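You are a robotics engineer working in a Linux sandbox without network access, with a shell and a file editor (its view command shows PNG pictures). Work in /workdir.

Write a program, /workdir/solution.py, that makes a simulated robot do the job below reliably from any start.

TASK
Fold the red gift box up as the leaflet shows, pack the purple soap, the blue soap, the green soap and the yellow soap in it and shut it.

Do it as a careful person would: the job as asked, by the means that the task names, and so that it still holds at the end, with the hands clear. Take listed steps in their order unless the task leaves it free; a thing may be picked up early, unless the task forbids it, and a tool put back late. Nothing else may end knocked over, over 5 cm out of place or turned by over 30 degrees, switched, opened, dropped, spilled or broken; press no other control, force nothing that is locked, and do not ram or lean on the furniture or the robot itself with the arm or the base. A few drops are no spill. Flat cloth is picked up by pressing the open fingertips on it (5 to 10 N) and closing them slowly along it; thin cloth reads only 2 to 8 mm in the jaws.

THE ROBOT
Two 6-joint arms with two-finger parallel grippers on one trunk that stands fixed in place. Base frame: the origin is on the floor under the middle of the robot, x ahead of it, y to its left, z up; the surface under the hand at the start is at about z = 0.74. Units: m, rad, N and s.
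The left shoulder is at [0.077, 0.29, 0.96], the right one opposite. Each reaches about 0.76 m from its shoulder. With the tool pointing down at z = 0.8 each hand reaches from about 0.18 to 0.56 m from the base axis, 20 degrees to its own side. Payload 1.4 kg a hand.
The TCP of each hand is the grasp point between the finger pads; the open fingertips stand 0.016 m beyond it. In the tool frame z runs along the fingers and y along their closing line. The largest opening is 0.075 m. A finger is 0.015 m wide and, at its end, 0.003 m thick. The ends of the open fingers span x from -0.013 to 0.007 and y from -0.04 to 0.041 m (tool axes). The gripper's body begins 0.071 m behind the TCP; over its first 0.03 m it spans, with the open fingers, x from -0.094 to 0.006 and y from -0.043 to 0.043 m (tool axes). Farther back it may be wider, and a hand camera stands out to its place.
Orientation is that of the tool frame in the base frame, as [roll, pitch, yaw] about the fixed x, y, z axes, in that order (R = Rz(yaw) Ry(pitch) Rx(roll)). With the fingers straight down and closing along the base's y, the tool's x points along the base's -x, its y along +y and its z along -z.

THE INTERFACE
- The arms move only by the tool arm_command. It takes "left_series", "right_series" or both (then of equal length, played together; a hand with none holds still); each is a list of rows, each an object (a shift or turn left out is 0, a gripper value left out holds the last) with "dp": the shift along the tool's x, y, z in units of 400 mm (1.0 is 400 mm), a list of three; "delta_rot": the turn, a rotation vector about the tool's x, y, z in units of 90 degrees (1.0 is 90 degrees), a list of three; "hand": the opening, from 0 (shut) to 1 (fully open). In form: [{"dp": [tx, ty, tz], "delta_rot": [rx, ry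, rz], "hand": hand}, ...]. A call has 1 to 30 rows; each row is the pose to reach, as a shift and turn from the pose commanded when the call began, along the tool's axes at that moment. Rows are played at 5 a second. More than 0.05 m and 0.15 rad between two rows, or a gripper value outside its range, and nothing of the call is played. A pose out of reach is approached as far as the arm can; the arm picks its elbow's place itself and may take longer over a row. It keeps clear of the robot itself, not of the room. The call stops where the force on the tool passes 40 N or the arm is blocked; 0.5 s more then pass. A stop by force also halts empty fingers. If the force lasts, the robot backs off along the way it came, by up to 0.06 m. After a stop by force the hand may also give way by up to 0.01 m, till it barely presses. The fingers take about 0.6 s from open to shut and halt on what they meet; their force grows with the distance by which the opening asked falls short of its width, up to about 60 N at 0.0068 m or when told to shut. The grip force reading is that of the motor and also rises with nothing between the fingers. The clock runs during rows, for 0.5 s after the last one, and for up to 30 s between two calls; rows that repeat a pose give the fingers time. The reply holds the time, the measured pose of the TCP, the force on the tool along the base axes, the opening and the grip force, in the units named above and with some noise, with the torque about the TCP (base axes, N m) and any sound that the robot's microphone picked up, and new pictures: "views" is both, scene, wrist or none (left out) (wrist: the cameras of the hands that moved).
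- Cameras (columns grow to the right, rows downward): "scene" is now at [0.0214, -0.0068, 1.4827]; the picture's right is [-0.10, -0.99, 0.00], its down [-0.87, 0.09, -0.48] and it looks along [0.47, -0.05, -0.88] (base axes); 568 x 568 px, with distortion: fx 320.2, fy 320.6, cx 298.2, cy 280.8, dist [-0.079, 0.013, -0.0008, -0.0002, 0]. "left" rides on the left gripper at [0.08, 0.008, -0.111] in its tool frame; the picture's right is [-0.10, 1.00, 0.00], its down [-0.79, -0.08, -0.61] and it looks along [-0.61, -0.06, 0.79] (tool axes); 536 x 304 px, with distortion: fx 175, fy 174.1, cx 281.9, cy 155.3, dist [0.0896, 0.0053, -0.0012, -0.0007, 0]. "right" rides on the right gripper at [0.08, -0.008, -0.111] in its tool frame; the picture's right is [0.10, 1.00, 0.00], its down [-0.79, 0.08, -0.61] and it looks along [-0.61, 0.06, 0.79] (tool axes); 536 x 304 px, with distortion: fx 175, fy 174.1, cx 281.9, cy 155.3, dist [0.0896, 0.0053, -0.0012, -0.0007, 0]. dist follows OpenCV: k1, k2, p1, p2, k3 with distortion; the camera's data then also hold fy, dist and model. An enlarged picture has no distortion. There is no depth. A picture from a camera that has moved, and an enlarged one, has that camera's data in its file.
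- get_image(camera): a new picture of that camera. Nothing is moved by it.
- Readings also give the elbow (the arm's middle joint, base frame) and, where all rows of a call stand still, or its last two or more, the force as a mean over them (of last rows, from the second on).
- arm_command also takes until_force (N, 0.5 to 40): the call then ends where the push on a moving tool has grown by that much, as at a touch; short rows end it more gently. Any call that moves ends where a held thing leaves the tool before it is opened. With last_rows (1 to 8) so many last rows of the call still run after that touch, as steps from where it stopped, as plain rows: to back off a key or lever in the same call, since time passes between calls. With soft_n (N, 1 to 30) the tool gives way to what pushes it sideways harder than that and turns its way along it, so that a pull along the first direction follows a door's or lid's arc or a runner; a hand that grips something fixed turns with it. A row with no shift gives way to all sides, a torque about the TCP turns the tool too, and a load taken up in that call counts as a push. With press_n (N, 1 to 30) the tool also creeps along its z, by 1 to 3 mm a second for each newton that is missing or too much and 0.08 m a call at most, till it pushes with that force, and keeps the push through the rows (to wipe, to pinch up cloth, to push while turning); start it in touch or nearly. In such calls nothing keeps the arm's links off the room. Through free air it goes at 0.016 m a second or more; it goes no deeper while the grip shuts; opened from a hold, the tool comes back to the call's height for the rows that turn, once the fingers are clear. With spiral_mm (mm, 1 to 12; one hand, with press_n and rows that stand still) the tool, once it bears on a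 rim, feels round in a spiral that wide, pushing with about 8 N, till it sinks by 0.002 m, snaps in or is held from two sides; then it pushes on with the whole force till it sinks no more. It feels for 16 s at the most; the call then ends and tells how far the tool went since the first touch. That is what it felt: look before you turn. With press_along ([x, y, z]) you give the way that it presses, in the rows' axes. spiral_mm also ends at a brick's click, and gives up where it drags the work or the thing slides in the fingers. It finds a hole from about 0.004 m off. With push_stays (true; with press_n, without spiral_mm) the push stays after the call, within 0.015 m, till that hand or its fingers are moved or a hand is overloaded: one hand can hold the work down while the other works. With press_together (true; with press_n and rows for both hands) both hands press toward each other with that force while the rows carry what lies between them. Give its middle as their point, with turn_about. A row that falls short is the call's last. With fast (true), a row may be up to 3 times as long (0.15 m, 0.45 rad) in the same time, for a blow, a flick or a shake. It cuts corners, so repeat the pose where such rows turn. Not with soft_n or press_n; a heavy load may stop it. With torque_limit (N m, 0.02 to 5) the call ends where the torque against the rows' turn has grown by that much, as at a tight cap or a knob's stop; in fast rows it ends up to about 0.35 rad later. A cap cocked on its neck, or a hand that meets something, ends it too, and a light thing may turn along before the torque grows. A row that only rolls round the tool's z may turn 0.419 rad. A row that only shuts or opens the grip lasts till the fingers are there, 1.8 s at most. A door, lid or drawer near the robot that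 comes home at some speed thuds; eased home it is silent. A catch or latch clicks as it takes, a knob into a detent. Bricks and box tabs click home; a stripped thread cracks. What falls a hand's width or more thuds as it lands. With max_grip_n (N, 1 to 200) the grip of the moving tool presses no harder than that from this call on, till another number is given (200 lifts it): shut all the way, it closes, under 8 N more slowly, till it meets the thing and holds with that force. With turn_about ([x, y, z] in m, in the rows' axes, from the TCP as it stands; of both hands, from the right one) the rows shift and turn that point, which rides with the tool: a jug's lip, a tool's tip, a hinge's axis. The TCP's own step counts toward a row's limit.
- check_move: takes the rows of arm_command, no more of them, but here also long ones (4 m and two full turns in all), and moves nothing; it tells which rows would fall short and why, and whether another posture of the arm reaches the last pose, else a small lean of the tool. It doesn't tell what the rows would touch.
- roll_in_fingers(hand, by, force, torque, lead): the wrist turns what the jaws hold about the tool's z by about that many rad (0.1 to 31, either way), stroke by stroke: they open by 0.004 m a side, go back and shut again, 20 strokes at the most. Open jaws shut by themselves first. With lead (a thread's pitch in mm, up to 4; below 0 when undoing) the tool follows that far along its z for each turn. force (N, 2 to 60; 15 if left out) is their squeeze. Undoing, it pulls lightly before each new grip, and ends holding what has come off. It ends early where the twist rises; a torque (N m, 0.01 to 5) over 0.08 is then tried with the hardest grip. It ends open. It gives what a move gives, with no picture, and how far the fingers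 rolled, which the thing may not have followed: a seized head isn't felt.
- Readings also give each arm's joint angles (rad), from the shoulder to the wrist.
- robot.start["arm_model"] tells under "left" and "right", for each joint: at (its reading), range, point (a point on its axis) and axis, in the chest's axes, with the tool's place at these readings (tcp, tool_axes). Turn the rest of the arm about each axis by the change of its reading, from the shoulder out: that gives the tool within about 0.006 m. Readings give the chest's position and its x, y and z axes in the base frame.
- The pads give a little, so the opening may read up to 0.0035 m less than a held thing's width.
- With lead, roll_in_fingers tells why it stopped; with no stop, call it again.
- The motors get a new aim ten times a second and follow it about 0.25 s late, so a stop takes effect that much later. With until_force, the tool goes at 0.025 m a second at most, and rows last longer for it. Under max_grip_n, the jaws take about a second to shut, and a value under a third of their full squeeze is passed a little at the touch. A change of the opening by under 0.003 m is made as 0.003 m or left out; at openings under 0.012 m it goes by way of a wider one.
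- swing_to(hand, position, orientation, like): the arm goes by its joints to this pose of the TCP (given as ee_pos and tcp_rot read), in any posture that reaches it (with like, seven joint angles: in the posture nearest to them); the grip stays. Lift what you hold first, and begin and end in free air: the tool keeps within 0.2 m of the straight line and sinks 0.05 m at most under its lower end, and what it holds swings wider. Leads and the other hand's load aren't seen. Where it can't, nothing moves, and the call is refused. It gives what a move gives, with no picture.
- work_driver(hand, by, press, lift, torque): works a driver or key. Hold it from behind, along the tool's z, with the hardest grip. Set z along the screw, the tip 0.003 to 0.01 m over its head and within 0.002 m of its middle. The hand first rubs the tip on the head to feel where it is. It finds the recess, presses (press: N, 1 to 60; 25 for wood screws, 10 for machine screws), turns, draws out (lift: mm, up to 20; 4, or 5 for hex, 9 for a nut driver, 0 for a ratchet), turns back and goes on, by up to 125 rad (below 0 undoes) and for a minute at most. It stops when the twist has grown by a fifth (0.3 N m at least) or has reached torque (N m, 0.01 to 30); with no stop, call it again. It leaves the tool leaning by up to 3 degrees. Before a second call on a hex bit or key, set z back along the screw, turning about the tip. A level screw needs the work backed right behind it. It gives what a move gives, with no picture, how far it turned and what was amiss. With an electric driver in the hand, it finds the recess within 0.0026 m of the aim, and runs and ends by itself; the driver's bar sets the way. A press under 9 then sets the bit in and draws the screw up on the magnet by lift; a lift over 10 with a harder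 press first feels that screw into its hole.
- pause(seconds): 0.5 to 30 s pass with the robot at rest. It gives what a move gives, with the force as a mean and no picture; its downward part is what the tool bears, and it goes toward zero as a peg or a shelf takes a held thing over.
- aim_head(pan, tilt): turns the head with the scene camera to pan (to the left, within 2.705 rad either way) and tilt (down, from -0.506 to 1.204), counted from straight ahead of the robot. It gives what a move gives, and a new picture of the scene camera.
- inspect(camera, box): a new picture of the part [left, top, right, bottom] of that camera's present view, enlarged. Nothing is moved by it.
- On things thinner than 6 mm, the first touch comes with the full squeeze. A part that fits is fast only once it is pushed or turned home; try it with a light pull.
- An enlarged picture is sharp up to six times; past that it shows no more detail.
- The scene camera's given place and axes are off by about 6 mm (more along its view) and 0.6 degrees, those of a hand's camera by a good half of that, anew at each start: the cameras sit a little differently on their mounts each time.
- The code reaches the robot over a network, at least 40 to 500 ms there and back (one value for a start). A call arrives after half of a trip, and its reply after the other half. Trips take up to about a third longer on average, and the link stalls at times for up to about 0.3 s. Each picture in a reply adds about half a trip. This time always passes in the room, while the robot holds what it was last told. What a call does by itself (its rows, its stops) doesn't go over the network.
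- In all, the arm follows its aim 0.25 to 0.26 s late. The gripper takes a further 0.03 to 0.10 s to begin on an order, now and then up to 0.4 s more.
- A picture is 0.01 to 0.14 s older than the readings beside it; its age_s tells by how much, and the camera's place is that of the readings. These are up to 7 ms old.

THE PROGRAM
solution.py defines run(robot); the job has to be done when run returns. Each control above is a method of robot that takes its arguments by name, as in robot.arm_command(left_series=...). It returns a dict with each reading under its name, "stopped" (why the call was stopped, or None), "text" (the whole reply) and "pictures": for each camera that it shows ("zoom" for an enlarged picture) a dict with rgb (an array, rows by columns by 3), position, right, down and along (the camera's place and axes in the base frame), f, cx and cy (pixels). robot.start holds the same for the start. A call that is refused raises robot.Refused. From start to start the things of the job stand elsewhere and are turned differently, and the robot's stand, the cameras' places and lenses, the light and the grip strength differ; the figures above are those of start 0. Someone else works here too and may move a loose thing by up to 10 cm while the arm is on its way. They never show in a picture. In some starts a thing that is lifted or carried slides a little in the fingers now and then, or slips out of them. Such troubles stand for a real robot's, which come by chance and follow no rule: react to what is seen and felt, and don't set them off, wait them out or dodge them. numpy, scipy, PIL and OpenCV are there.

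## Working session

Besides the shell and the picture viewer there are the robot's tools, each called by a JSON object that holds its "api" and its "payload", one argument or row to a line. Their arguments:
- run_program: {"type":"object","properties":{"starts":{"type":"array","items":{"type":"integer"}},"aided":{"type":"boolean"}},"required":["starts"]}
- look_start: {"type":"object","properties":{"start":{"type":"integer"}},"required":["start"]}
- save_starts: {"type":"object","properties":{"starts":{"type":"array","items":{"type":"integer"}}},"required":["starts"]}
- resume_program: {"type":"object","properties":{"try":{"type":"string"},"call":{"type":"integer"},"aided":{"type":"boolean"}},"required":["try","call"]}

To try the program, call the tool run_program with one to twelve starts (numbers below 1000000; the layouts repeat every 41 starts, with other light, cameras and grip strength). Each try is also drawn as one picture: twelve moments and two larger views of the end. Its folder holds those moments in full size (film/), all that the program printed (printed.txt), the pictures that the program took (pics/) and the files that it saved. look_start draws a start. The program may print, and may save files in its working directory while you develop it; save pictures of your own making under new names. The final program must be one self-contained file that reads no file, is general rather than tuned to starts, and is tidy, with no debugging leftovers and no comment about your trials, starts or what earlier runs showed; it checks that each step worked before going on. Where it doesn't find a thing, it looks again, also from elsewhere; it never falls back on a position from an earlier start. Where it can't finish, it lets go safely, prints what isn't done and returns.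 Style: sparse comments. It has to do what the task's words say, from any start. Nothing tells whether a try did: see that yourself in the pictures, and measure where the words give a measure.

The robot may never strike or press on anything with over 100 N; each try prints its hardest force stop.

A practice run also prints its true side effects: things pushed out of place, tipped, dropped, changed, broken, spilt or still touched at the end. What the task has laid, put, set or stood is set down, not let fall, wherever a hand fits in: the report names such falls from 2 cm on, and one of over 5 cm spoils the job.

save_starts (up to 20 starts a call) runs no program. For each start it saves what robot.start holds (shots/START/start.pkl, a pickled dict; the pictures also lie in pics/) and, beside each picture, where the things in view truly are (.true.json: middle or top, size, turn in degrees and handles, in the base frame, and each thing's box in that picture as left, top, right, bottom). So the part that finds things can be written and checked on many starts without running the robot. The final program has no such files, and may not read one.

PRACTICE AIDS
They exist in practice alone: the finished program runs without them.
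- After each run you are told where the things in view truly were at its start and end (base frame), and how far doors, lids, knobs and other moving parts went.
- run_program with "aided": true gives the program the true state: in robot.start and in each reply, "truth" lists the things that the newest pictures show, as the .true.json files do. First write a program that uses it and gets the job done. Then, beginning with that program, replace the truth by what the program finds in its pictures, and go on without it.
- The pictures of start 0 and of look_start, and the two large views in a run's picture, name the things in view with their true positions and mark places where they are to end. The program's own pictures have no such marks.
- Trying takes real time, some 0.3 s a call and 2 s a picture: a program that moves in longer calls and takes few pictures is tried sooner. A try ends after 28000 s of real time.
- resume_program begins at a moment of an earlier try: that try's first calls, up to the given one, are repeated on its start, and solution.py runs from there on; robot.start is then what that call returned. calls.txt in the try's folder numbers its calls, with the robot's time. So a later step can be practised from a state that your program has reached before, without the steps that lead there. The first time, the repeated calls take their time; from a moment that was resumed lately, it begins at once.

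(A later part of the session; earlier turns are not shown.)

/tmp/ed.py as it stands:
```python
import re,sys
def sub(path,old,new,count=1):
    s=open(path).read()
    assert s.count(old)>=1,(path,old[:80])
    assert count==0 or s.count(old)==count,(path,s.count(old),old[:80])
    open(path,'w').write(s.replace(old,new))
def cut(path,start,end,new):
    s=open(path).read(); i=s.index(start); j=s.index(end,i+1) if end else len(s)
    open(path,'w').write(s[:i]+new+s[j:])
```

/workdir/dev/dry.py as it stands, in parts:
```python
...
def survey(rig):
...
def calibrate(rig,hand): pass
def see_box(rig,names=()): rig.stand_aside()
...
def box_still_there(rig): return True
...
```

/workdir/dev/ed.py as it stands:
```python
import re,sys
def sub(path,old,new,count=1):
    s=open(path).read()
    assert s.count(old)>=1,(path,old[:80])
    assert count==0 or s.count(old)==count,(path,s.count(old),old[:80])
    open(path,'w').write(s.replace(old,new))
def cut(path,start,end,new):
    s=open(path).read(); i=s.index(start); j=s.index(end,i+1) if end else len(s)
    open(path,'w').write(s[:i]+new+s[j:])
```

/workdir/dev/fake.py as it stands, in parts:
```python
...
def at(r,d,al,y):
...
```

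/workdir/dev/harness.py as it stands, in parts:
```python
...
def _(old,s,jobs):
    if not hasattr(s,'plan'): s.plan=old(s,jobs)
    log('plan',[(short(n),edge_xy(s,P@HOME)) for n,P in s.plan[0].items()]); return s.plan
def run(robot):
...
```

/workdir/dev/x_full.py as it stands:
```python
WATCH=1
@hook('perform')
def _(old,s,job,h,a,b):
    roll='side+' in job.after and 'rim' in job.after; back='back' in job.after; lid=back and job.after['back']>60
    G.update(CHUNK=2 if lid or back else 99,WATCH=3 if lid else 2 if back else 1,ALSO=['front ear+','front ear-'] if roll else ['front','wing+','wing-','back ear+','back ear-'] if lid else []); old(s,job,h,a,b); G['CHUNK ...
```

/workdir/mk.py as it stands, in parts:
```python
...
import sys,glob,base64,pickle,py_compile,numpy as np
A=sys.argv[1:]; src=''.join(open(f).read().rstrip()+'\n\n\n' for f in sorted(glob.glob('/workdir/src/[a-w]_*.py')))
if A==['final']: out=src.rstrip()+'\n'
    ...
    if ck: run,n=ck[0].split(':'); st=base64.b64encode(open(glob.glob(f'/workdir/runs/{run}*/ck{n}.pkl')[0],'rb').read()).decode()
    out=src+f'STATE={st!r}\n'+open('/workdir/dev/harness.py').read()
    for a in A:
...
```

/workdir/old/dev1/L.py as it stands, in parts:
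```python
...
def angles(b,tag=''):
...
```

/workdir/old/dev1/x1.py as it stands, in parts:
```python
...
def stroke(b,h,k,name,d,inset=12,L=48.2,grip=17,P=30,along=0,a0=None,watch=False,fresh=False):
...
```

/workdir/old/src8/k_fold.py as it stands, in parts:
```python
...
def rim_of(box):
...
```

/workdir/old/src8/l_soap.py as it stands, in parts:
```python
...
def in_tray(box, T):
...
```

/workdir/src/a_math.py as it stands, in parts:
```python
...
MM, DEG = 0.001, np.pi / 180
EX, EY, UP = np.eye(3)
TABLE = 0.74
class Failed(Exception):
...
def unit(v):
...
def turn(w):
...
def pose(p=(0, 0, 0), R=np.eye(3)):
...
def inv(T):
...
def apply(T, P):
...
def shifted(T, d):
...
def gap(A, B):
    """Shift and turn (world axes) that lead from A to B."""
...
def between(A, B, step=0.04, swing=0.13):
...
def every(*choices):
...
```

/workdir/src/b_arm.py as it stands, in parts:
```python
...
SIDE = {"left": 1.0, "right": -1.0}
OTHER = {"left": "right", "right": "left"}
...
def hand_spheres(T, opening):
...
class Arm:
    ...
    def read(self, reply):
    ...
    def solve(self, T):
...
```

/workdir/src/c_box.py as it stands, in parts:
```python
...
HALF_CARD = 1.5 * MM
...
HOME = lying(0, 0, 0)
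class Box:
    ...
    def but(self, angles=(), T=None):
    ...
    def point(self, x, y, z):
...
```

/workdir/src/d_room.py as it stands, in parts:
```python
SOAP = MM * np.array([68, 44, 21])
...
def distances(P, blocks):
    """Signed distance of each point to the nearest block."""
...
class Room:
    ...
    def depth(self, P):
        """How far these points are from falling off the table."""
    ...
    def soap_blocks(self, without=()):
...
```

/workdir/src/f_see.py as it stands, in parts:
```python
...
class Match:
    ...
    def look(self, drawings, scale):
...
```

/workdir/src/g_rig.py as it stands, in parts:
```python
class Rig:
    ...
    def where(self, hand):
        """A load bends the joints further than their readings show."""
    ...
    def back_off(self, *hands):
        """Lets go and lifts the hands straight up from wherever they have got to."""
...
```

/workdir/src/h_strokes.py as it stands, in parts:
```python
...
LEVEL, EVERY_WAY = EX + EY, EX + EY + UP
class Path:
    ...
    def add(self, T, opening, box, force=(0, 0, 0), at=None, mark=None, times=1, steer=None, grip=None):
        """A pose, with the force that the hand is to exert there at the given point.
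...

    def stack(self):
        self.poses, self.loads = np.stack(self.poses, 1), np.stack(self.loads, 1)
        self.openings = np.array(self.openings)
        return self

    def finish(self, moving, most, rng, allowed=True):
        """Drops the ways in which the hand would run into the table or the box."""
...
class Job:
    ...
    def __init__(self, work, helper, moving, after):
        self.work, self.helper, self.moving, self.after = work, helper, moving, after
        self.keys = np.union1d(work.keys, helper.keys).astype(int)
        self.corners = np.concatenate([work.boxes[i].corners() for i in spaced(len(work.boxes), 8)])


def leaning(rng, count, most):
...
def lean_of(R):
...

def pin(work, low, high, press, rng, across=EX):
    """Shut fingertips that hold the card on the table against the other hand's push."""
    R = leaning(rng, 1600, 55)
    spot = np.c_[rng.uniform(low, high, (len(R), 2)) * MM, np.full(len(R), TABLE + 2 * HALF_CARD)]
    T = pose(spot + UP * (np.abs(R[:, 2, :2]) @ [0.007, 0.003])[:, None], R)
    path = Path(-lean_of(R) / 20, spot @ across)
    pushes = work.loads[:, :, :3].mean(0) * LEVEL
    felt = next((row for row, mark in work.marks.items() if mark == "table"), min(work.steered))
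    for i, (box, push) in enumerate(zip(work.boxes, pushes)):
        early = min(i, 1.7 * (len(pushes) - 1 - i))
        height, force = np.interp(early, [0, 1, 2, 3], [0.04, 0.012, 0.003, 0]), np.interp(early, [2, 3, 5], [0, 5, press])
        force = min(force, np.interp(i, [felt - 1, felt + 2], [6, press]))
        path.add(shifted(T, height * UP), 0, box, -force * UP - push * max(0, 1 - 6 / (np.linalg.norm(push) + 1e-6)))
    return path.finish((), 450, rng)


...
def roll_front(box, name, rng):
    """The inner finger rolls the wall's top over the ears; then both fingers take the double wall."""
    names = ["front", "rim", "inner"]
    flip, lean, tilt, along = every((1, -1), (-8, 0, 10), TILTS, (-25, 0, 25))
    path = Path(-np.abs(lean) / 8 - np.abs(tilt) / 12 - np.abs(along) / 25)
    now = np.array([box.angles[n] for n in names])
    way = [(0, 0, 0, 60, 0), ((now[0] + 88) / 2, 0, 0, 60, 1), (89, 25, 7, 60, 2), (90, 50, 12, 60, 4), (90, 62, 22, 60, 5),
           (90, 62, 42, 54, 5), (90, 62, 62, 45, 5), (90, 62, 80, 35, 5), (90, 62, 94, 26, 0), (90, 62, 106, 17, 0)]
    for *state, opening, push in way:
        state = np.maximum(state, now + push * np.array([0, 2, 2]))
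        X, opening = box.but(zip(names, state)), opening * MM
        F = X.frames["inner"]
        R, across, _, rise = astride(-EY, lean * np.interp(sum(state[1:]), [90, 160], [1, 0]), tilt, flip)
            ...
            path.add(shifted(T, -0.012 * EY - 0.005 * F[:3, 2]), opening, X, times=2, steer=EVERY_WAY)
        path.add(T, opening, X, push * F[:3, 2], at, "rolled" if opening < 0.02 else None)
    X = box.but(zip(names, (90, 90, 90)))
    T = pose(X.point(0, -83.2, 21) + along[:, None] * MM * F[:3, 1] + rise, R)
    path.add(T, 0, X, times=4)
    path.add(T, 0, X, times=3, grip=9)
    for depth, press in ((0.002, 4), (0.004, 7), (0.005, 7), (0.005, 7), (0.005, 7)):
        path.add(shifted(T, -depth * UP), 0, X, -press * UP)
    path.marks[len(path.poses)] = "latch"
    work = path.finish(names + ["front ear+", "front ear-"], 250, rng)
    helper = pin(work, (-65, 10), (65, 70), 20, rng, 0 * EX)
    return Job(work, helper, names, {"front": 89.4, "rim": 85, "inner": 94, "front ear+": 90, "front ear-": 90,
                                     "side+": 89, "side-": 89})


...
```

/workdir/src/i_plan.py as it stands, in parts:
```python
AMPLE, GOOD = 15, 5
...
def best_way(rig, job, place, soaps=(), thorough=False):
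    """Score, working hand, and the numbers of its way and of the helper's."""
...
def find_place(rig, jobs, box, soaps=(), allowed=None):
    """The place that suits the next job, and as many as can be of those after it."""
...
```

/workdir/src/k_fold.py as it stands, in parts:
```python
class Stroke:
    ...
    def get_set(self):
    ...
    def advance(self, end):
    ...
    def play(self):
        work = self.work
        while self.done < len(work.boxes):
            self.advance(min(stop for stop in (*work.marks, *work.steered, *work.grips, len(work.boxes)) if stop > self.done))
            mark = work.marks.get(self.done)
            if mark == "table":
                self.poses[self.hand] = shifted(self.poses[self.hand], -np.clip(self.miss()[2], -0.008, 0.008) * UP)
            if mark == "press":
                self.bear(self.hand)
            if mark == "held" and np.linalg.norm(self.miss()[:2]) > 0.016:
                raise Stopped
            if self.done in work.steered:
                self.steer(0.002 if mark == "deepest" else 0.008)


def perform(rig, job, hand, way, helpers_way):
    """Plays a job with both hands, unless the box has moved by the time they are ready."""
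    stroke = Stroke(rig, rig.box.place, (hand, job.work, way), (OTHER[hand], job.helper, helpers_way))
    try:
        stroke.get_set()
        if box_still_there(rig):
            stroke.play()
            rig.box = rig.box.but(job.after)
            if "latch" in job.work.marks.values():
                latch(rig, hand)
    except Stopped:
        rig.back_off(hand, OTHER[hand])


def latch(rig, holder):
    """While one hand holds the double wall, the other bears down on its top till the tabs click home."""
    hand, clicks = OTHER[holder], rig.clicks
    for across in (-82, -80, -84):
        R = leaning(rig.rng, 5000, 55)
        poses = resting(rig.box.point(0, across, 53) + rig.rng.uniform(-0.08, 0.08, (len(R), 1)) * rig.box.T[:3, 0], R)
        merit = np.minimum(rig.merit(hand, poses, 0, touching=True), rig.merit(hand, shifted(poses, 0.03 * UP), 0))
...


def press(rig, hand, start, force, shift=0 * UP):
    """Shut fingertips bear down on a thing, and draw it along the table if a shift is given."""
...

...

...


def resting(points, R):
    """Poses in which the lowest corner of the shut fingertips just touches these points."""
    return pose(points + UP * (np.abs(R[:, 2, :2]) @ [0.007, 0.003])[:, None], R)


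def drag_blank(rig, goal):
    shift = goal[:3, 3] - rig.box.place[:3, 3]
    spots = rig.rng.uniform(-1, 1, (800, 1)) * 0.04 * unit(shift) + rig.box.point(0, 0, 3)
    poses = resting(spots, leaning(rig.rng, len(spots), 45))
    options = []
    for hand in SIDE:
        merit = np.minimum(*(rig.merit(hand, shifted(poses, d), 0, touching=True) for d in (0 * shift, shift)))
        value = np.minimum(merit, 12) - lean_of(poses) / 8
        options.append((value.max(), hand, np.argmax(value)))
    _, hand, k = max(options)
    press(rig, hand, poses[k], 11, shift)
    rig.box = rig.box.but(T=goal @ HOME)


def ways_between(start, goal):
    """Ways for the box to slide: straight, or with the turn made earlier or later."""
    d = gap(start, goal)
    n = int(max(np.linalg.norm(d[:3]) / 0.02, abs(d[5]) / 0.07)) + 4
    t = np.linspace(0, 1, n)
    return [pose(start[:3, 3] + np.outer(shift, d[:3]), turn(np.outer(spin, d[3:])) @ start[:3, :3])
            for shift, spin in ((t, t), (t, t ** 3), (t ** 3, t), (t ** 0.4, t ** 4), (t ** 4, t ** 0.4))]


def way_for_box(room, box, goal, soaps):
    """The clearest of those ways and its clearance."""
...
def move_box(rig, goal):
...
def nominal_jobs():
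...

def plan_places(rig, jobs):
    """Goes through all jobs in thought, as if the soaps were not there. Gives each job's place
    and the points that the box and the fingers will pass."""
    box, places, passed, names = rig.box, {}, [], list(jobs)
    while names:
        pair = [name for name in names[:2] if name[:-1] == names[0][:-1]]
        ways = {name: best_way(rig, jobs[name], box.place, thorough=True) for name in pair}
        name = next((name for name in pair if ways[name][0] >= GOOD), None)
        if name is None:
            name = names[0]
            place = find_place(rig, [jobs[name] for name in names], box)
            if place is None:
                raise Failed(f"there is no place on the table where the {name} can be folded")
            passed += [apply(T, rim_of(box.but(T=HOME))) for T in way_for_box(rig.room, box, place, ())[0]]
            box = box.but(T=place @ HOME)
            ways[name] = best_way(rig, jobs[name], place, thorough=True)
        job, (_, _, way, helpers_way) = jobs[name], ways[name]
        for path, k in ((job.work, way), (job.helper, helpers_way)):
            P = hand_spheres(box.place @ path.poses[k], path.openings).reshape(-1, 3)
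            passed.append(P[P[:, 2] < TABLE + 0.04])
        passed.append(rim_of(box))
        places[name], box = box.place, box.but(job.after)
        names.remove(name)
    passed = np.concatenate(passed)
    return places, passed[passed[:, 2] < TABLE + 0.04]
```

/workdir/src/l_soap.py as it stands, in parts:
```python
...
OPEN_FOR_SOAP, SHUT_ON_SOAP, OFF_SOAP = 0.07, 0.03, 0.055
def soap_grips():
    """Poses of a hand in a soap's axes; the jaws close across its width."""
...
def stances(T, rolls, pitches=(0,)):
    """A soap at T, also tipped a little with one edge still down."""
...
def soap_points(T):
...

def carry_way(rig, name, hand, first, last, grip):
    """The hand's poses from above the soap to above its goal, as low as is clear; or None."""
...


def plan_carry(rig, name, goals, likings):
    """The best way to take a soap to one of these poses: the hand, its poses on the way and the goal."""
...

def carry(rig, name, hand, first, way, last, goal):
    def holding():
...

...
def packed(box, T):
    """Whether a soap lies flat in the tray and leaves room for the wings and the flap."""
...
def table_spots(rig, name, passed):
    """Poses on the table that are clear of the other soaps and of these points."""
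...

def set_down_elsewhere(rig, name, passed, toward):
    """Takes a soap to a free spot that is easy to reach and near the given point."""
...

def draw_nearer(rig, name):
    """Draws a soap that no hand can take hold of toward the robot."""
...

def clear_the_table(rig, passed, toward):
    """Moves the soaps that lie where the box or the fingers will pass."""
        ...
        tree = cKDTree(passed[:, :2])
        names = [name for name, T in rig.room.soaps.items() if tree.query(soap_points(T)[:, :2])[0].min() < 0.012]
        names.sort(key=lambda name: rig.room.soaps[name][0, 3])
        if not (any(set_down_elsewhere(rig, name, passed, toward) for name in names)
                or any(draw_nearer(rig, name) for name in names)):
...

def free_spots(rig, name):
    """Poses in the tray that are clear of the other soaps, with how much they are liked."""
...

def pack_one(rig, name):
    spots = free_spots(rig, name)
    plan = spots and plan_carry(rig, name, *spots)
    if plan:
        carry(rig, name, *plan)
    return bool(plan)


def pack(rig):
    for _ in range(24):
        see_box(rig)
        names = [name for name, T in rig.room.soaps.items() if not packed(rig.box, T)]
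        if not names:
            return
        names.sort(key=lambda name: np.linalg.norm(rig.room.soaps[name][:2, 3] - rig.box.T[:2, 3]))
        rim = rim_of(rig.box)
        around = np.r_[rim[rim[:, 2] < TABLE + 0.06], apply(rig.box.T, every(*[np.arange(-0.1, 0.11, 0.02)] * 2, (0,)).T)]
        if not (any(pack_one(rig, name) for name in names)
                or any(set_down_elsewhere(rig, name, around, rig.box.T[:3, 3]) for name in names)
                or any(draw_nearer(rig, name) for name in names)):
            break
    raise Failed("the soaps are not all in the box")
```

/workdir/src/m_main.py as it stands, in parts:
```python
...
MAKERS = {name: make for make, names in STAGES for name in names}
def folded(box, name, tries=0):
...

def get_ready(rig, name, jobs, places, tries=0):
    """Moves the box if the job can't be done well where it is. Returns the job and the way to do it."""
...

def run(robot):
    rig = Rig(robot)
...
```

```bash
cd /workdir && export OMP_NUM_THREADS=1 OPENBLAS_NUM_THREADS=1 && cat > /tmp/e1.py <<'EOF'
exec(open('/workdir/dev/ed.py').read())
S='/workdir/src/'
cut(S+'h_strokes.py','def pin(','TILTS =','''def resting(points, R):
    """Poses in which the lowest corner of the shut fingertips just touches these points."""
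    return pose(points + UP * (np.abs(R[:, 2, :2]) @ [0.007, 0.003])[:, None], R)


def pin(work, low, high, press, rng, across=EX):
    """Shut fingertips that hold the card on the table against the other hand's push.
    If there is a latch, they then go on to the top of the front wall."""
    latch = work.row_of("latch")
    R = leaning(rng, 6000 if latch else 1600, 55)
    spot = np.c_[rng.uniform(low, high, (len(R), 2)) * MM, np.full(len(R), TABLE + 2 * HALF_CARD)]
    T = resting(spot, R)
    path = Path(-lean_of(R) / 20, spot @ across)
    pushes = work.loads[:, :latch, :3].mean(0) * LEVEL
    felt = work.row_of("table") or min(work.steered)
    for i, (box, push) in enumerate(zip(work.boxes, pushes)):
        early = min(i, 1.7 * (len(pushes) - 1 - i))
        height, force = np.interp(early, [0, 1, 2, 3], [0.04, 0.012, 0.003, 0]), np.interp(early, [2, 3, 5], [0, 5, press])
        force = min(force, np.interp(i, [felt - 1, felt + 2], [6, press]))
        path.add(shifted(T, height * UP), 0, box, -force * UP - push * max(0, 1 - 6 / (np.linalg.norm(push) + 1e-6)))
    if not latch:
        return path.finish((), 450, rng)
    end = -np.sign(R[:, :1, 2]) * rng.uniform(0.05, 0.082, (len(R), 1))
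    path.add(resting(box.point(0, -82, 53) + end * EX, R), 0, box, -22 * UP)
    path.liking += 6 * (np.abs(R[:, 1, 0]) - 1)
    return path.finish((), 900, rng, np.abs(R[:, 1, 0]) > 0.45)


''')
sub(S+'h_strokes.py','''    def stack(self):''','''    def row_of(self, wanted):
        return next((row for row, mark in self.marks.items() if mark == wanted), None)

    def stack(self):''')
sub(S+'h_strokes.py','''    path.marks[len(path.poses)] = "latch"
''','''    path.marks[len(path.poses)] = "latch"
    path.add(T, 0, X, -7 * UP)
''')
sub(S+'h_strokes.py','''TILTS, (-25, 0, 25))
    path = Path(-np.abs(lean) / 8 - np.abs(tilt) / 12 - np.abs(along) / 25)''','''TILTS, (-46, -23, 0, 23, 46))
    path = Path(-np.abs(lean) / 8 - np.abs(tilt) / 16)''')
sub(S+'h_strokes.py','self.keys = np.union1d(work.keys, helper.keys).astype(int)','self.keys = np.unique([*work.keys, *helper.keys, work.row_of("latch") or 0]).astype(int)')
cut(S+'k_fold.py','def resting(','def drag_blank(','')
cut(S+'k_fold.py','def latch(','def press(','''def latch(rig, holder, T):
    """While one hand holds the double wall, the other bears down on its top till the tabs click home."""
    clicks = rig.clicks
    for across in (0, 0.004, -0.004):
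        press(rig, OTHER[holder], shifted(T, across * rig.box.T[:3, 1]), 23)
        if rig.clicks > clicks or clicks >= 2:
            break
    rig.back_off(holder)


''')
sub(S+'k_fold.py','''            if "latch" in job.work.marks.values():
                latch(rig, hand)''','''            if job.work.row_of("latch"):
                latch(rig, hand, stroke.poses[OTHER[hand]][-1])''')
sub(S+'k_fold.py','''    clicks = rig.clicks
    for across in (0, 0.004, -0.004):
        press(rig, OTHER[holder], shifted(T, across * rig.box.T[:3, 1]), 23)
        if rig.clicks > clicks or clicks >= 2:''','''    for across in (0, 0.004, -0.004):
        press(rig, OTHER[holder], shifted(T, across * rig.box.T[:3, 1]), 23)
        if rig.clicks:''')
sub(S+'k_fold.py','''    try:
        stroke.get_set()
        if box_still_there(rig):''','''    rig.clicks = 0
    try:
        stroke.get_set()
        if box_still_there(rig):''')
sub(S+'k_fold.py','''        work = self.work
        while self.done < len(work.boxes):
            self.advance(min(stop for stop in (*work.marks, *work.steered, *work.grips, len(work.boxes)) if stop > self.done))''','''        work = self.work
        last = work.row_of("latch") or len(work.boxes)
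        while self.done < last:
            self.advance(min(stop for stop in (*work.marks, *work.steered, *work.grips, last) if stop > self.done))''')
cut(S+'k_fold.py','def plan_places(',None,'''def plan_places(rig, jobs):
    """Goes through all jobs in thought, as if the soaps were not there. Gives for each job its place
    and the points that the box and the fingers will pass."""
    box, plan, names = rig.box, {}, list(jobs)
    while names:
        pair = [name for name in names[:2] if name[:-1] == names[0][:-1]]
        ways = {name: best_way(rig, jobs[name], box.place, thorough=True) for name in pair}
        name, passed = next((name for name in pair if ways[name][0] >= GOOD), None), []
        if name is None:
            name = names[0]
            place = find_place(rig, [jobs[name] for name in names], box)
            if place is None:
                raise Failed(f"there is no place on the table where the {name} can be folded")
            passed += [apply(T, rim_of(box.but(T=HOME))) for T in way_for_box(rig.room, box, place, ())[0]]
            box = box.but(T=place @ HOME)
            ways[name] = best_way(rig, jobs[name], place, thorough=True)
        job, (_, _, way, helpers_way) = jobs[name], ways[name]
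        for path, k in ((job.work, way), (job.helper, helpers_way)):
            passed.append(hand_spheres(box.place @ path.poses[k], path.openings).reshape(-1, 3))
        passed = np.concatenate(passed + [rim_of(box)])
        plan[name], box = (box.place, passed[passed[:, 2] < TABLE + 0.04]), box.but(job.after)
        names.remove(name)
    return plan
''')
cut(S+'l_soap.py','def set_down_elsewhere(','def draw_nearer(','''def set_down_at(rig, name, spots, liking):
    best = np.argsort(-liking)[:120]
    goals = np.concatenate([spots[best], spots[best] @ pose(R=turn(np.pi * UP))])
    plan = plan_carry(rig, name, goals, np.tile(liking[best], 2)) if len(best) else None
    if plan:
        carry(rig, name, *plan)
    return bool(plan)


def park(rig, name, passed, toward):
    """Takes a soap to a free spot that is easy to reach and near the given point."""
    spots, reach = table_spots(rig, name, passed)
    return set_down_at(rig, name, spots, -np.maximum(reach - 0.48, 0) * 40 - np.linalg.norm(spots[:, :2, 3] - toward[:2], axis=1) * 15)


''')
sub(S+'l_soap.py','any(set_down_elsewhere(rig, name, passed, toward) for name in names)','any(park(rig, name, passed, toward) for name in names)')
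cut(S+'l_soap.py','def pack_one(',None,'''def pack_one(rig, name):
    spots = free_spots(rig, name)
    plan = spots and plan_carry(rig, name, *spots)
    if plan:
        carry(rig, name, *plan)
    return bool(plan)


def hand_on(rig, name):
    """Takes a soap to where it can be gripped as it has to be held in the tray, or else nearer to there."""
    rim, goals = rim_of(rig.box), free_spots(rig, name)
    inside = apply(rig.box.T, every(*[np.arange(-0.1, 0.11, 0.02)] * 2, (0,)).T)
    spots, _ = table_spots(rig, name, np.r_[rim[rim[:, 2] < TABLE + 0.06], inside])
    grips, liking = soap_grips()
    merit = np.full(len(spots), -9.0)
    for hand in SIDE if goals else ():
        ends = rig.merit(hand, goals[0][:, None] @ grips, OFF_SOAP, without=[name], touching=True).max(0)
        for g in np.argsort(-np.minimum(ends, 6) - liking)[:min(12, (ends > 1).sum())]:
            merit = np.maximum(merit, rig.merit(hand, spots @ grips[g], OPEN_FOR_SOAP, without=[name], touching=True))
    if not (merit > 3).any():
        return False
    handy = cKDTree(spots[merit > 3, :2, 3])
    away, now = handy.query(spots[:, :2, 3])[0], handy.query(rig.room.soaps[name][:2, 3])[0]
    nearer = away < now - 0.05
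    return (set_down_at(rig, name, spots[merit > 3], np.minimum(merit, 12)[merit > 3] - rig.rng.uniform(0, 3, (merit > 3).sum()))
            or set_down_at(rig, name, spots[nearer], -30 * away[nearer]))


def pack(rig):
    for _ in range(30):
        see_box(rig)
        names = [name for name, T in rig.room.soaps.items() if not packed(rig.box, T)]
        if not names:
            return
        names.sort(key=lambda name: np.linalg.norm(rig.room.soaps[name][:2, 3] - rig.box.T[:2, 3]))
        if not any(way(rig, name) for way in (pack_one, hand_on, draw_nearer) for name in names):
            break
    raise Failed("the soaps are not all in the box")
''')
sub(S+'l_soap.py','names = [name for name, T in rig.room.soaps.items() if tree.query(soap_points(T)[:, :2])[0].min() < 0.012]','''names = [name for name, T in rig.room.soaps.items()
                 if tree.query(soap_points(T)[:, :2])[0].min() < 0.012 and not (rig.box.angles["inner"] > 70 and packed(rig.box, T))]''')
cut(S+'m_main.py','def get_ready(','def run(','''def get_ready(rig, name, jobs, plan, tries=0):
    """Clears the way, and moves the box if the job can't be done well where it is. Returns the job and how to do it."""
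    ahead = list(plan)[list(plan).index(name):]
    for attempt in range(4):
        clear_the_table(rig, np.concatenate([plan[n][1] for n in ahead]), plan["lid"][0][:3, 3])
        job = MAKERS[name](rig.box.but(T=HOME), name, np.random.default_rng(tries))
        job.work.liking += rig.rng.normal(0, min(tries, 2), len(job.work.liking))
        soaps = rig.room.soap_blocks([n for n, T in rig.room.soaps.items() if in_tray(rig.box, T)])
        score, *way = best_way(rig, job, rig.box.place, soaps, True)
        if score >= GOOD - 4 * attempt and way[0]:
            return job, way

        def allowed(place):
            return way_for_box(rig.room, rig.box, place, soaps)[1] > 0.003

        place = plan[name][0]
        if attempt or not allowed(place) or best_way(rig, job, place, soaps, True)[0] < max(GOOD - 2, score + 1):
            place = find_place(rig, [job] + [jobs[n] for n in ahead[1:]], rig.box, soaps, allowed)
        if place is not None and np.abs(gap(place, rig.box.place) * [1, 1, 0, 0, 0, 0.2]).max() > 0.012:
            move_box(rig, place)
    raise Failed(f"there is no way to fold the {name}")


def fold(rig, name, jobs, plan):
    for tries in range(9):
        if folded(rig.box, name, tries):
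            return
        job, way = get_ready(rig, name, jobs, plan, tries)
        earlier = {name: rig.box.angles[name] for name in job.after}
        perform(rig, job, *way)
        look(rig, earlier)
    raise Failed(f"the {name} does not stay folded")


def do_the_job(rig):
    survey(rig)
    look(rig)
    for hand in SIDE:
        calibrate(rig, hand)
    jobs = nominal_jobs()
    plan = plan_places(rig, jobs)
    for name in list(plan)[:-1]:
        fold(rig, name, jobs, plan)
    get_ready(rig, "lid", jobs, plan)
    pack(rig)
    fold(rig, "lid", jobs, plan)


''')
sub('/workdir/dev/harness.py',"for n,P in s.plan[0].items()","for n,(P,_) in s.plan.items()")
EOF
python /tmp/e1.py; (timeout 500 python dev/dry.py 26 0 14 & timeout 500 python dev/dry.py 3 21 1; wait) 2>&1 | cut -c1-600
```

```text
3 park0L(45,359;0/0/0) park1L(45,459;21/21/0) drag[170,0]  side+L side-R fe+L tow[95,45] fe-L frontL frontL frontL prs32,0.9 be-R tow[170,225] be+R wing+L wing-R flapR backR PACK0L(;0/0/0) PACK1L(;21/21/0) draw2  PACK2R(;36/17/18) draw3  PACK3L(;42/33/9) backR OK | rows 2012 calls 288 33s
26 side-L tow[145,0] side+L fe+L tow[145,-270] fe-L frontL frontL frontL prs34,0.8 be+R be-R tow[145,-90] wing+R wing-R flapR backR PACK0L(;0/0/0) PACK1L(;7/7/0) PACK3L(;21/32/15) PACK2L(;7/14/12) backR OK | rows 1972 calls 258 50s
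21 park2L(245,402;0/0/0) park1L(45,377;0/0/0) park3L(170,452;0/0/0) park0L(70,477;42/42/0) drag[145,90]  side+L tow[120,90] side-R fe+L tow[120,90] fe-L frontL frontL frontL prs32,0.9 be-R tow[170,225] be+R wing+L wing-R flapR backR PACK2L(;0/0/0) PACK1L(;7/7/0) PACK3L(;21/32/15) PACK0L(;7/14/12) backR OK | rows 2141 calls 290 50s
0 park2L(195,394;0/0/0) park1L(45,344;0/0/0) park3R(245,-206;42/42/0) park0L(295,369;14/14/0) drag[120,45]  side+L side-R fe+L tow[120,90] fe-L frontL frontL frontL prs21,0.9 be-R tow[170,225] be+R wing+L wing-R flapR backR PACK2L(;0/0/0) PACK1L(;13/7/0) PACK0L(;21/32/15) park3R(95,-131;0/0/0) park3R(245,-206;0/0/0) park3R(120,-256;0/0/0) park3R(70,-356;0/0/0) park3R(220,-231;0/0/0) park3R(245,-106;0/0/0) park3R(45,-506;0/0/0) park3R(245,-281;0/0/0) park3R(145,-281;0/0/0) park3R(220,-256;0/0/0) park3R(45,-181;0/0/0) park3R(245,-381;0/0/0) park3R(70,-506;0/0/0) park3R(95,-506;0/0/0) park3R(120,
1 park2L(45,366;0/0/0) park3L(45,466;14/14/0) draw1  park1R(395,241;43/42/0) drag[170,135]  side+L side-R fe+L tow[95,45] fe-L frontL frontL frontL prs32,0.9 be-R tow[170,225] be+R wing+L wing-R flapR backR PACK2L(;7/7/0) PACK0L(;36/26/9) PACK3L(;21/32/15) draw1  draw1  draw1 FAILED the soaps are not all in the box | rows 2009 calls 291 36s
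14 park0L(70,472;0/0/0) park3R(270,322;28/28/0) park1R(220,422;42/42/0) drag[145,90]  side+L side-R fe+L tow[95,90] fe-L frontL frontL frontL prs39,0.9 be-R tow[95,315] be+R wing+L wing-R flapR backR PACK0L(;0/0/0) park3R(245,-53;28/28/0) park2R(295,247;14/14/0) park3R(245,-78;0/0/0) park3R(245,47;0/0/0) park2R(220,-78;14/14/0) park3R(245,47;0/0/0) park3R(195,47;0/0/0) park3R(145,22;0/0/0) park3R(245,47;0/0/0) park3R(245,47;0/0/0) park3R(145,-3;0/0/0) park3R(195,47;0/0/0) park3R(170,22;0/0/0) park3R(195,22;0/0/0) park3R(170,-3;0/0/0) park3R(195,22;0/0/0) park3R(195,22;0/0/0) park3R(220,47;0/0/
```

```bash
cd /workdir && export OMP_NUM_THREADS=1 OPENBLAS_NUM_THREADS=1 && cat > /tmp/e1.py <<'EOF'
exec(open('/workdir/dev/ed.py').read())
S='/workdir/src/'
cut(S+'l_soap.py','def carry_way(','def carry(','''def lowest_way(rig, name, hand, postures, grip):
    """The hand's poses by way of these postures, each as low as is clear; or None."""
    arm = rig.arm[hand]
    counts = np.abs(np.diff(postures, axis=0)).max(1) / 0.1 + np.linalg.norm(np.diff(arm.at(postures)[:, :3, 3], axis=0), axis=1) / 0.025
    poses = arm.at(np.concatenate([np.linspace(a, b, int(n) + 3) for a, b, n in zip(postures, postures[1:], counts)]))
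    under = np.array([soap_points(T) for T in poses @ inv(grip)])
    drop = UP * (TABLE - under[..., 2].min(1))[:, None]
    poses, under = shifted(poses, drop), under + drop[:, None]
    if rig.room.depth(under.mean(1)).min() < 0.03:
        return None
    blocks = rig.box.blocks() + rig.room.soap_blocks([name]) + rig.room.fixtures
    heights = np.full(len(poses), np.inf)
    for height in (0.015, 0.036, 0.066, 0.085):
        todo = np.flatnonzero(np.isinf(heights))
        todo = todo[distances(under[todo] + height * UP, blocks).min(1) > 0.012 + 0.013 * (height < 0.03)] if len(todo) else todo
        if len(todo):
            heights[todo[rig.merit(hand, shifted(poses[todo], height * UP), SOAP[1], without=[name]) > 1]] = height
    if np.isinf(heights).any():
        return None
    heights = np.max([np.pad(heights, 2, "edge")[i:i + len(heights)] for i in range(5)], 0)
    return shifted(poses, heights[:, None] * UP)


def carry_way(rig, name, hand, first, last, grip):
    """A way from above the soap to above its goal: straight, or round what stands between."""
    a, b = rig.arm[hand].solve(np.array([first, last]))
    middle, aside = rig.arm[hand].at((a + b) / 2), np.cross(UP, unit(gap(first, last)[:3] + 1e-6))
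    for detour in (None, 0.06, -0.06, 0.12, -0.12, 0.19, -0.19):
        between_ = [] if detour is None else [rig.arm[hand].solve(shifted(middle, detour * aside))]
        way = lowest_way(rig, name, hand, np.array([a, *between_, b]), grip)
        if way is not None:
            return way
    return None


def plan_carry(rig, name, start, goals, likings):
    """The best way to take a soap to one of these poses: the hand, its poses on the way and the goal."""
    grips, liking = soap_grips()
    starts, start_liking = stances(start, (0, -11, 11))
    options = []
    for hand in SIDE:
        merit = rig.merit(hand, starts[:, None] @ grips, OPEN_FOR_SOAP, without=[name], touching=True)
        value = np.where(merit > 0, np.minimum(merit, 8) + start_liking[:, None] + liking, -99)
        mine = []
        for g in np.argsort(-value.max(0))[:max(24, 6000 // len(goals))]:
            s = np.argmax(value[:, g])
            if value[s, g] < -90:
                break
            merit = rig.merit(hand, goals @ grips[g], OFF_SOAP, without=[name], touching=True)
            total = np.where(merit > 0, np.minimum(merit, 8) + likings + value[s, g], -99)
            mine += [(total[k], hand, g, s, k) for k in np.argsort(-total)[:2] if total[k] > -90]
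        options += sorted(mine, reverse=True)[:14]
    for _, hand, g, s, k in sorted(options, reverse=True):
        first, last = starts[s] @ grips[g], goals[k] @ grips[g]
        way = carry_way(rig, name, hand, first, last, grips[g])
        if way is not None:
            return hand, first, way, last, goals[k]
    return None


'''.replace('between_','via'))
sub(S+'l_soap.py','plan_carry(rig, name, goals, np.tile','plan_carry(rig, name, rig.room.soaps[name], goals, np.tile')
sub(S+'l_soap.py','plan_carry(rig, name, *spots)','plan_carry(rig, name, rig.room.soaps[name], *spots)')
cut(S+'l_soap.py','def clear_the_table(','def free_spots(','''def clear_the_table(rig, now, later, toward):
    """Moves the soaps that lie where the box or the fingers will pass now, if it can be out of the later way too."""
    tree = cKDTree(now[:, :2])
    for _ in range(12):
        names = [name for name, T in rig.room.soaps.items()
                 if tree.query(soap_points(T)[:, :2])[0].min() < 0.012 and not (rig.box.angles["back"] > 20 and in_tray(rig.box, T))]
        names.sort(key=lambda name: rig.room.soaps[name][0, 3])
        if not (any(park(rig, name, later, toward) for name in names) or any(park(rig, name, now, toward) for name in names)
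                or any(draw_nearer(rig, name) for name in names)):
            return


''')
sub(S+'m_main.py','clear_the_table(rig, np.concatenate(','clear_the_table(rig, plan[name][1], np.concatenate(')
cut(S+'l_soap.py','def hand_on(','def pack(','''def hand_on(rig, name):
    """Takes a soap to a spot from which it can be packed, or else nearer to such a spot."""
    rim, goals = rim_of(rig.box), free_spots(rig, name)
    inside = apply(rig.box.T, every(*[np.arange(-0.1, 0.11, 0.02)] * 2, (0,)).T)
    spots, _ = table_spots(rig, name, np.r_[rim[rim[:, 2] < TABLE + 0.06], inside])
    grips, liking = soap_grips()
    handy = []
    for hand in SIDE if goals and len(spots) else ():
        ends = rig.merit(hand, goals[0][:, None] @ grips, OFF_SOAP, without=[name], touching=True)
        for g in np.argsort(-np.minimum(ends.max(0), 6) - liking)[:min(8, (ends.max(0) > 1).sum())]:
            merit = rig.merit(hand, spots @ grips[g], OPEN_FOR_SOAP, without=[name], touching=True)
            last = goals[0][np.argmax(ends[:, g])] @ grips[g]
            handy += [k for k in rig.rng.permutation(np.flatnonzero(merit > 7))[:12]
                      if carry_way(rig, name, hand, spots[k] @ grips[g], last, grips[g]) is not None]
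    if not handy:
        return False
    tree = cKDTree(spots[handy, :2, 3])
    away, now = tree.query(spots[:, :2, 3])[0], tree.query(rig.room.soaps[name][:2, 3])[0]
    nearer = away < now - 0.04
    return set_down_at(rig, name, spots[handy], np.zeros(len(handy))) or set_down_at(rig, name, spots[nearer], -30 * away[nearer])


''')
EOF
python /tmp/e1.py; (timeout 550 python dev/dry.py 0 14 & timeout 550 python dev/dry.py 1 3; wait) 2>&1 | cut -c1-600
```

```text
1 park2L(45,366;0/0/0) park3L(45,466;14/14/0) draw1  park1R(395,241;43/42/0) drag[170,135]  side+L side-R fe+L tow[95,45] fe-L frontL frontL frontL prs32,0.9 be-R tow[170,225] be+R wing+L wing-R flapR backR PACK2L(;7/7/0) PACK0L(;36/26/9) PACK1R(;49/31/18) PACK3L(;14/13/15) backR OK | rows 2074 calls 288 36s
0 park2L(195,394;0/0/0) drag[120,45]  side+L side-R fe+L park3L(45,344;11/0/0) park0L(295,369;14/14/0) tow[120,90] fe-L park1L(320,269;21/21/0) frontL frontL frontL prs21,0.9 be-R tow[170,225] be+R wing+L wing-R flapR backR PACK2L(;0/0/0) PACK3L(;13/7/0) PACK0L(;21/32/15) park1L(145,394;42/42/0) PACK1L(;7/14/12) backR OK | rows 2170 calls 291 38s
3 drag[170,0]  side+L side-R fe+L park0L(45,359;0/0/0) tow[95,45] fe-L frontL frontL frontL prs32,0.9 be-R tow[170,225] be+R wing+L wing-R flapR backR PACK1L(;21/21/0) PACK0L(;21/21/0) draw2  draw2  draw2  draw2  draw2 draw3  draw2 draw3  draw2 draw3  draw2 draw3 FAILED the soaps are not all in the box | rows 1914 calls 301 36s
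14 park0L(70,472;0/0/0) park3R(270,322;28/28/0) drag[145,90]  side+L side-R fe+L tow[95,45] fe-L frontL frontL tow[95,90] frontL prs39,0.9 be-R park1R(220,422;42/42/0) tow[95,315] be+R wing+L wing-R flapR backR PACK0L(;0/0/0) park3R(245,47;35/35/0) PACK3R(;7/20/15) park2R(270,297;21/21/0) draw1  draw1 draw2  draw1  park1R(245,347;30/28/0) park1R(220,422;43/42/0) PACK1R(;50/49/0) draw2  park2R(245,422;49/49/0) PACK2R(;49/33/22) backR OK | rows 2616 calls 349 156s
```

```bash
cd /workdir && export OMP_NUM_THREADS=1 OPENBLAS_NUM_THREADS=1 && python mk.py dev/x_full.py && (nohup nice python dev/dry.py $(seq 2 13) $(seq 15 40) > /tmp/dry.log 2>&1 &)
```

```text
2455 lines
```

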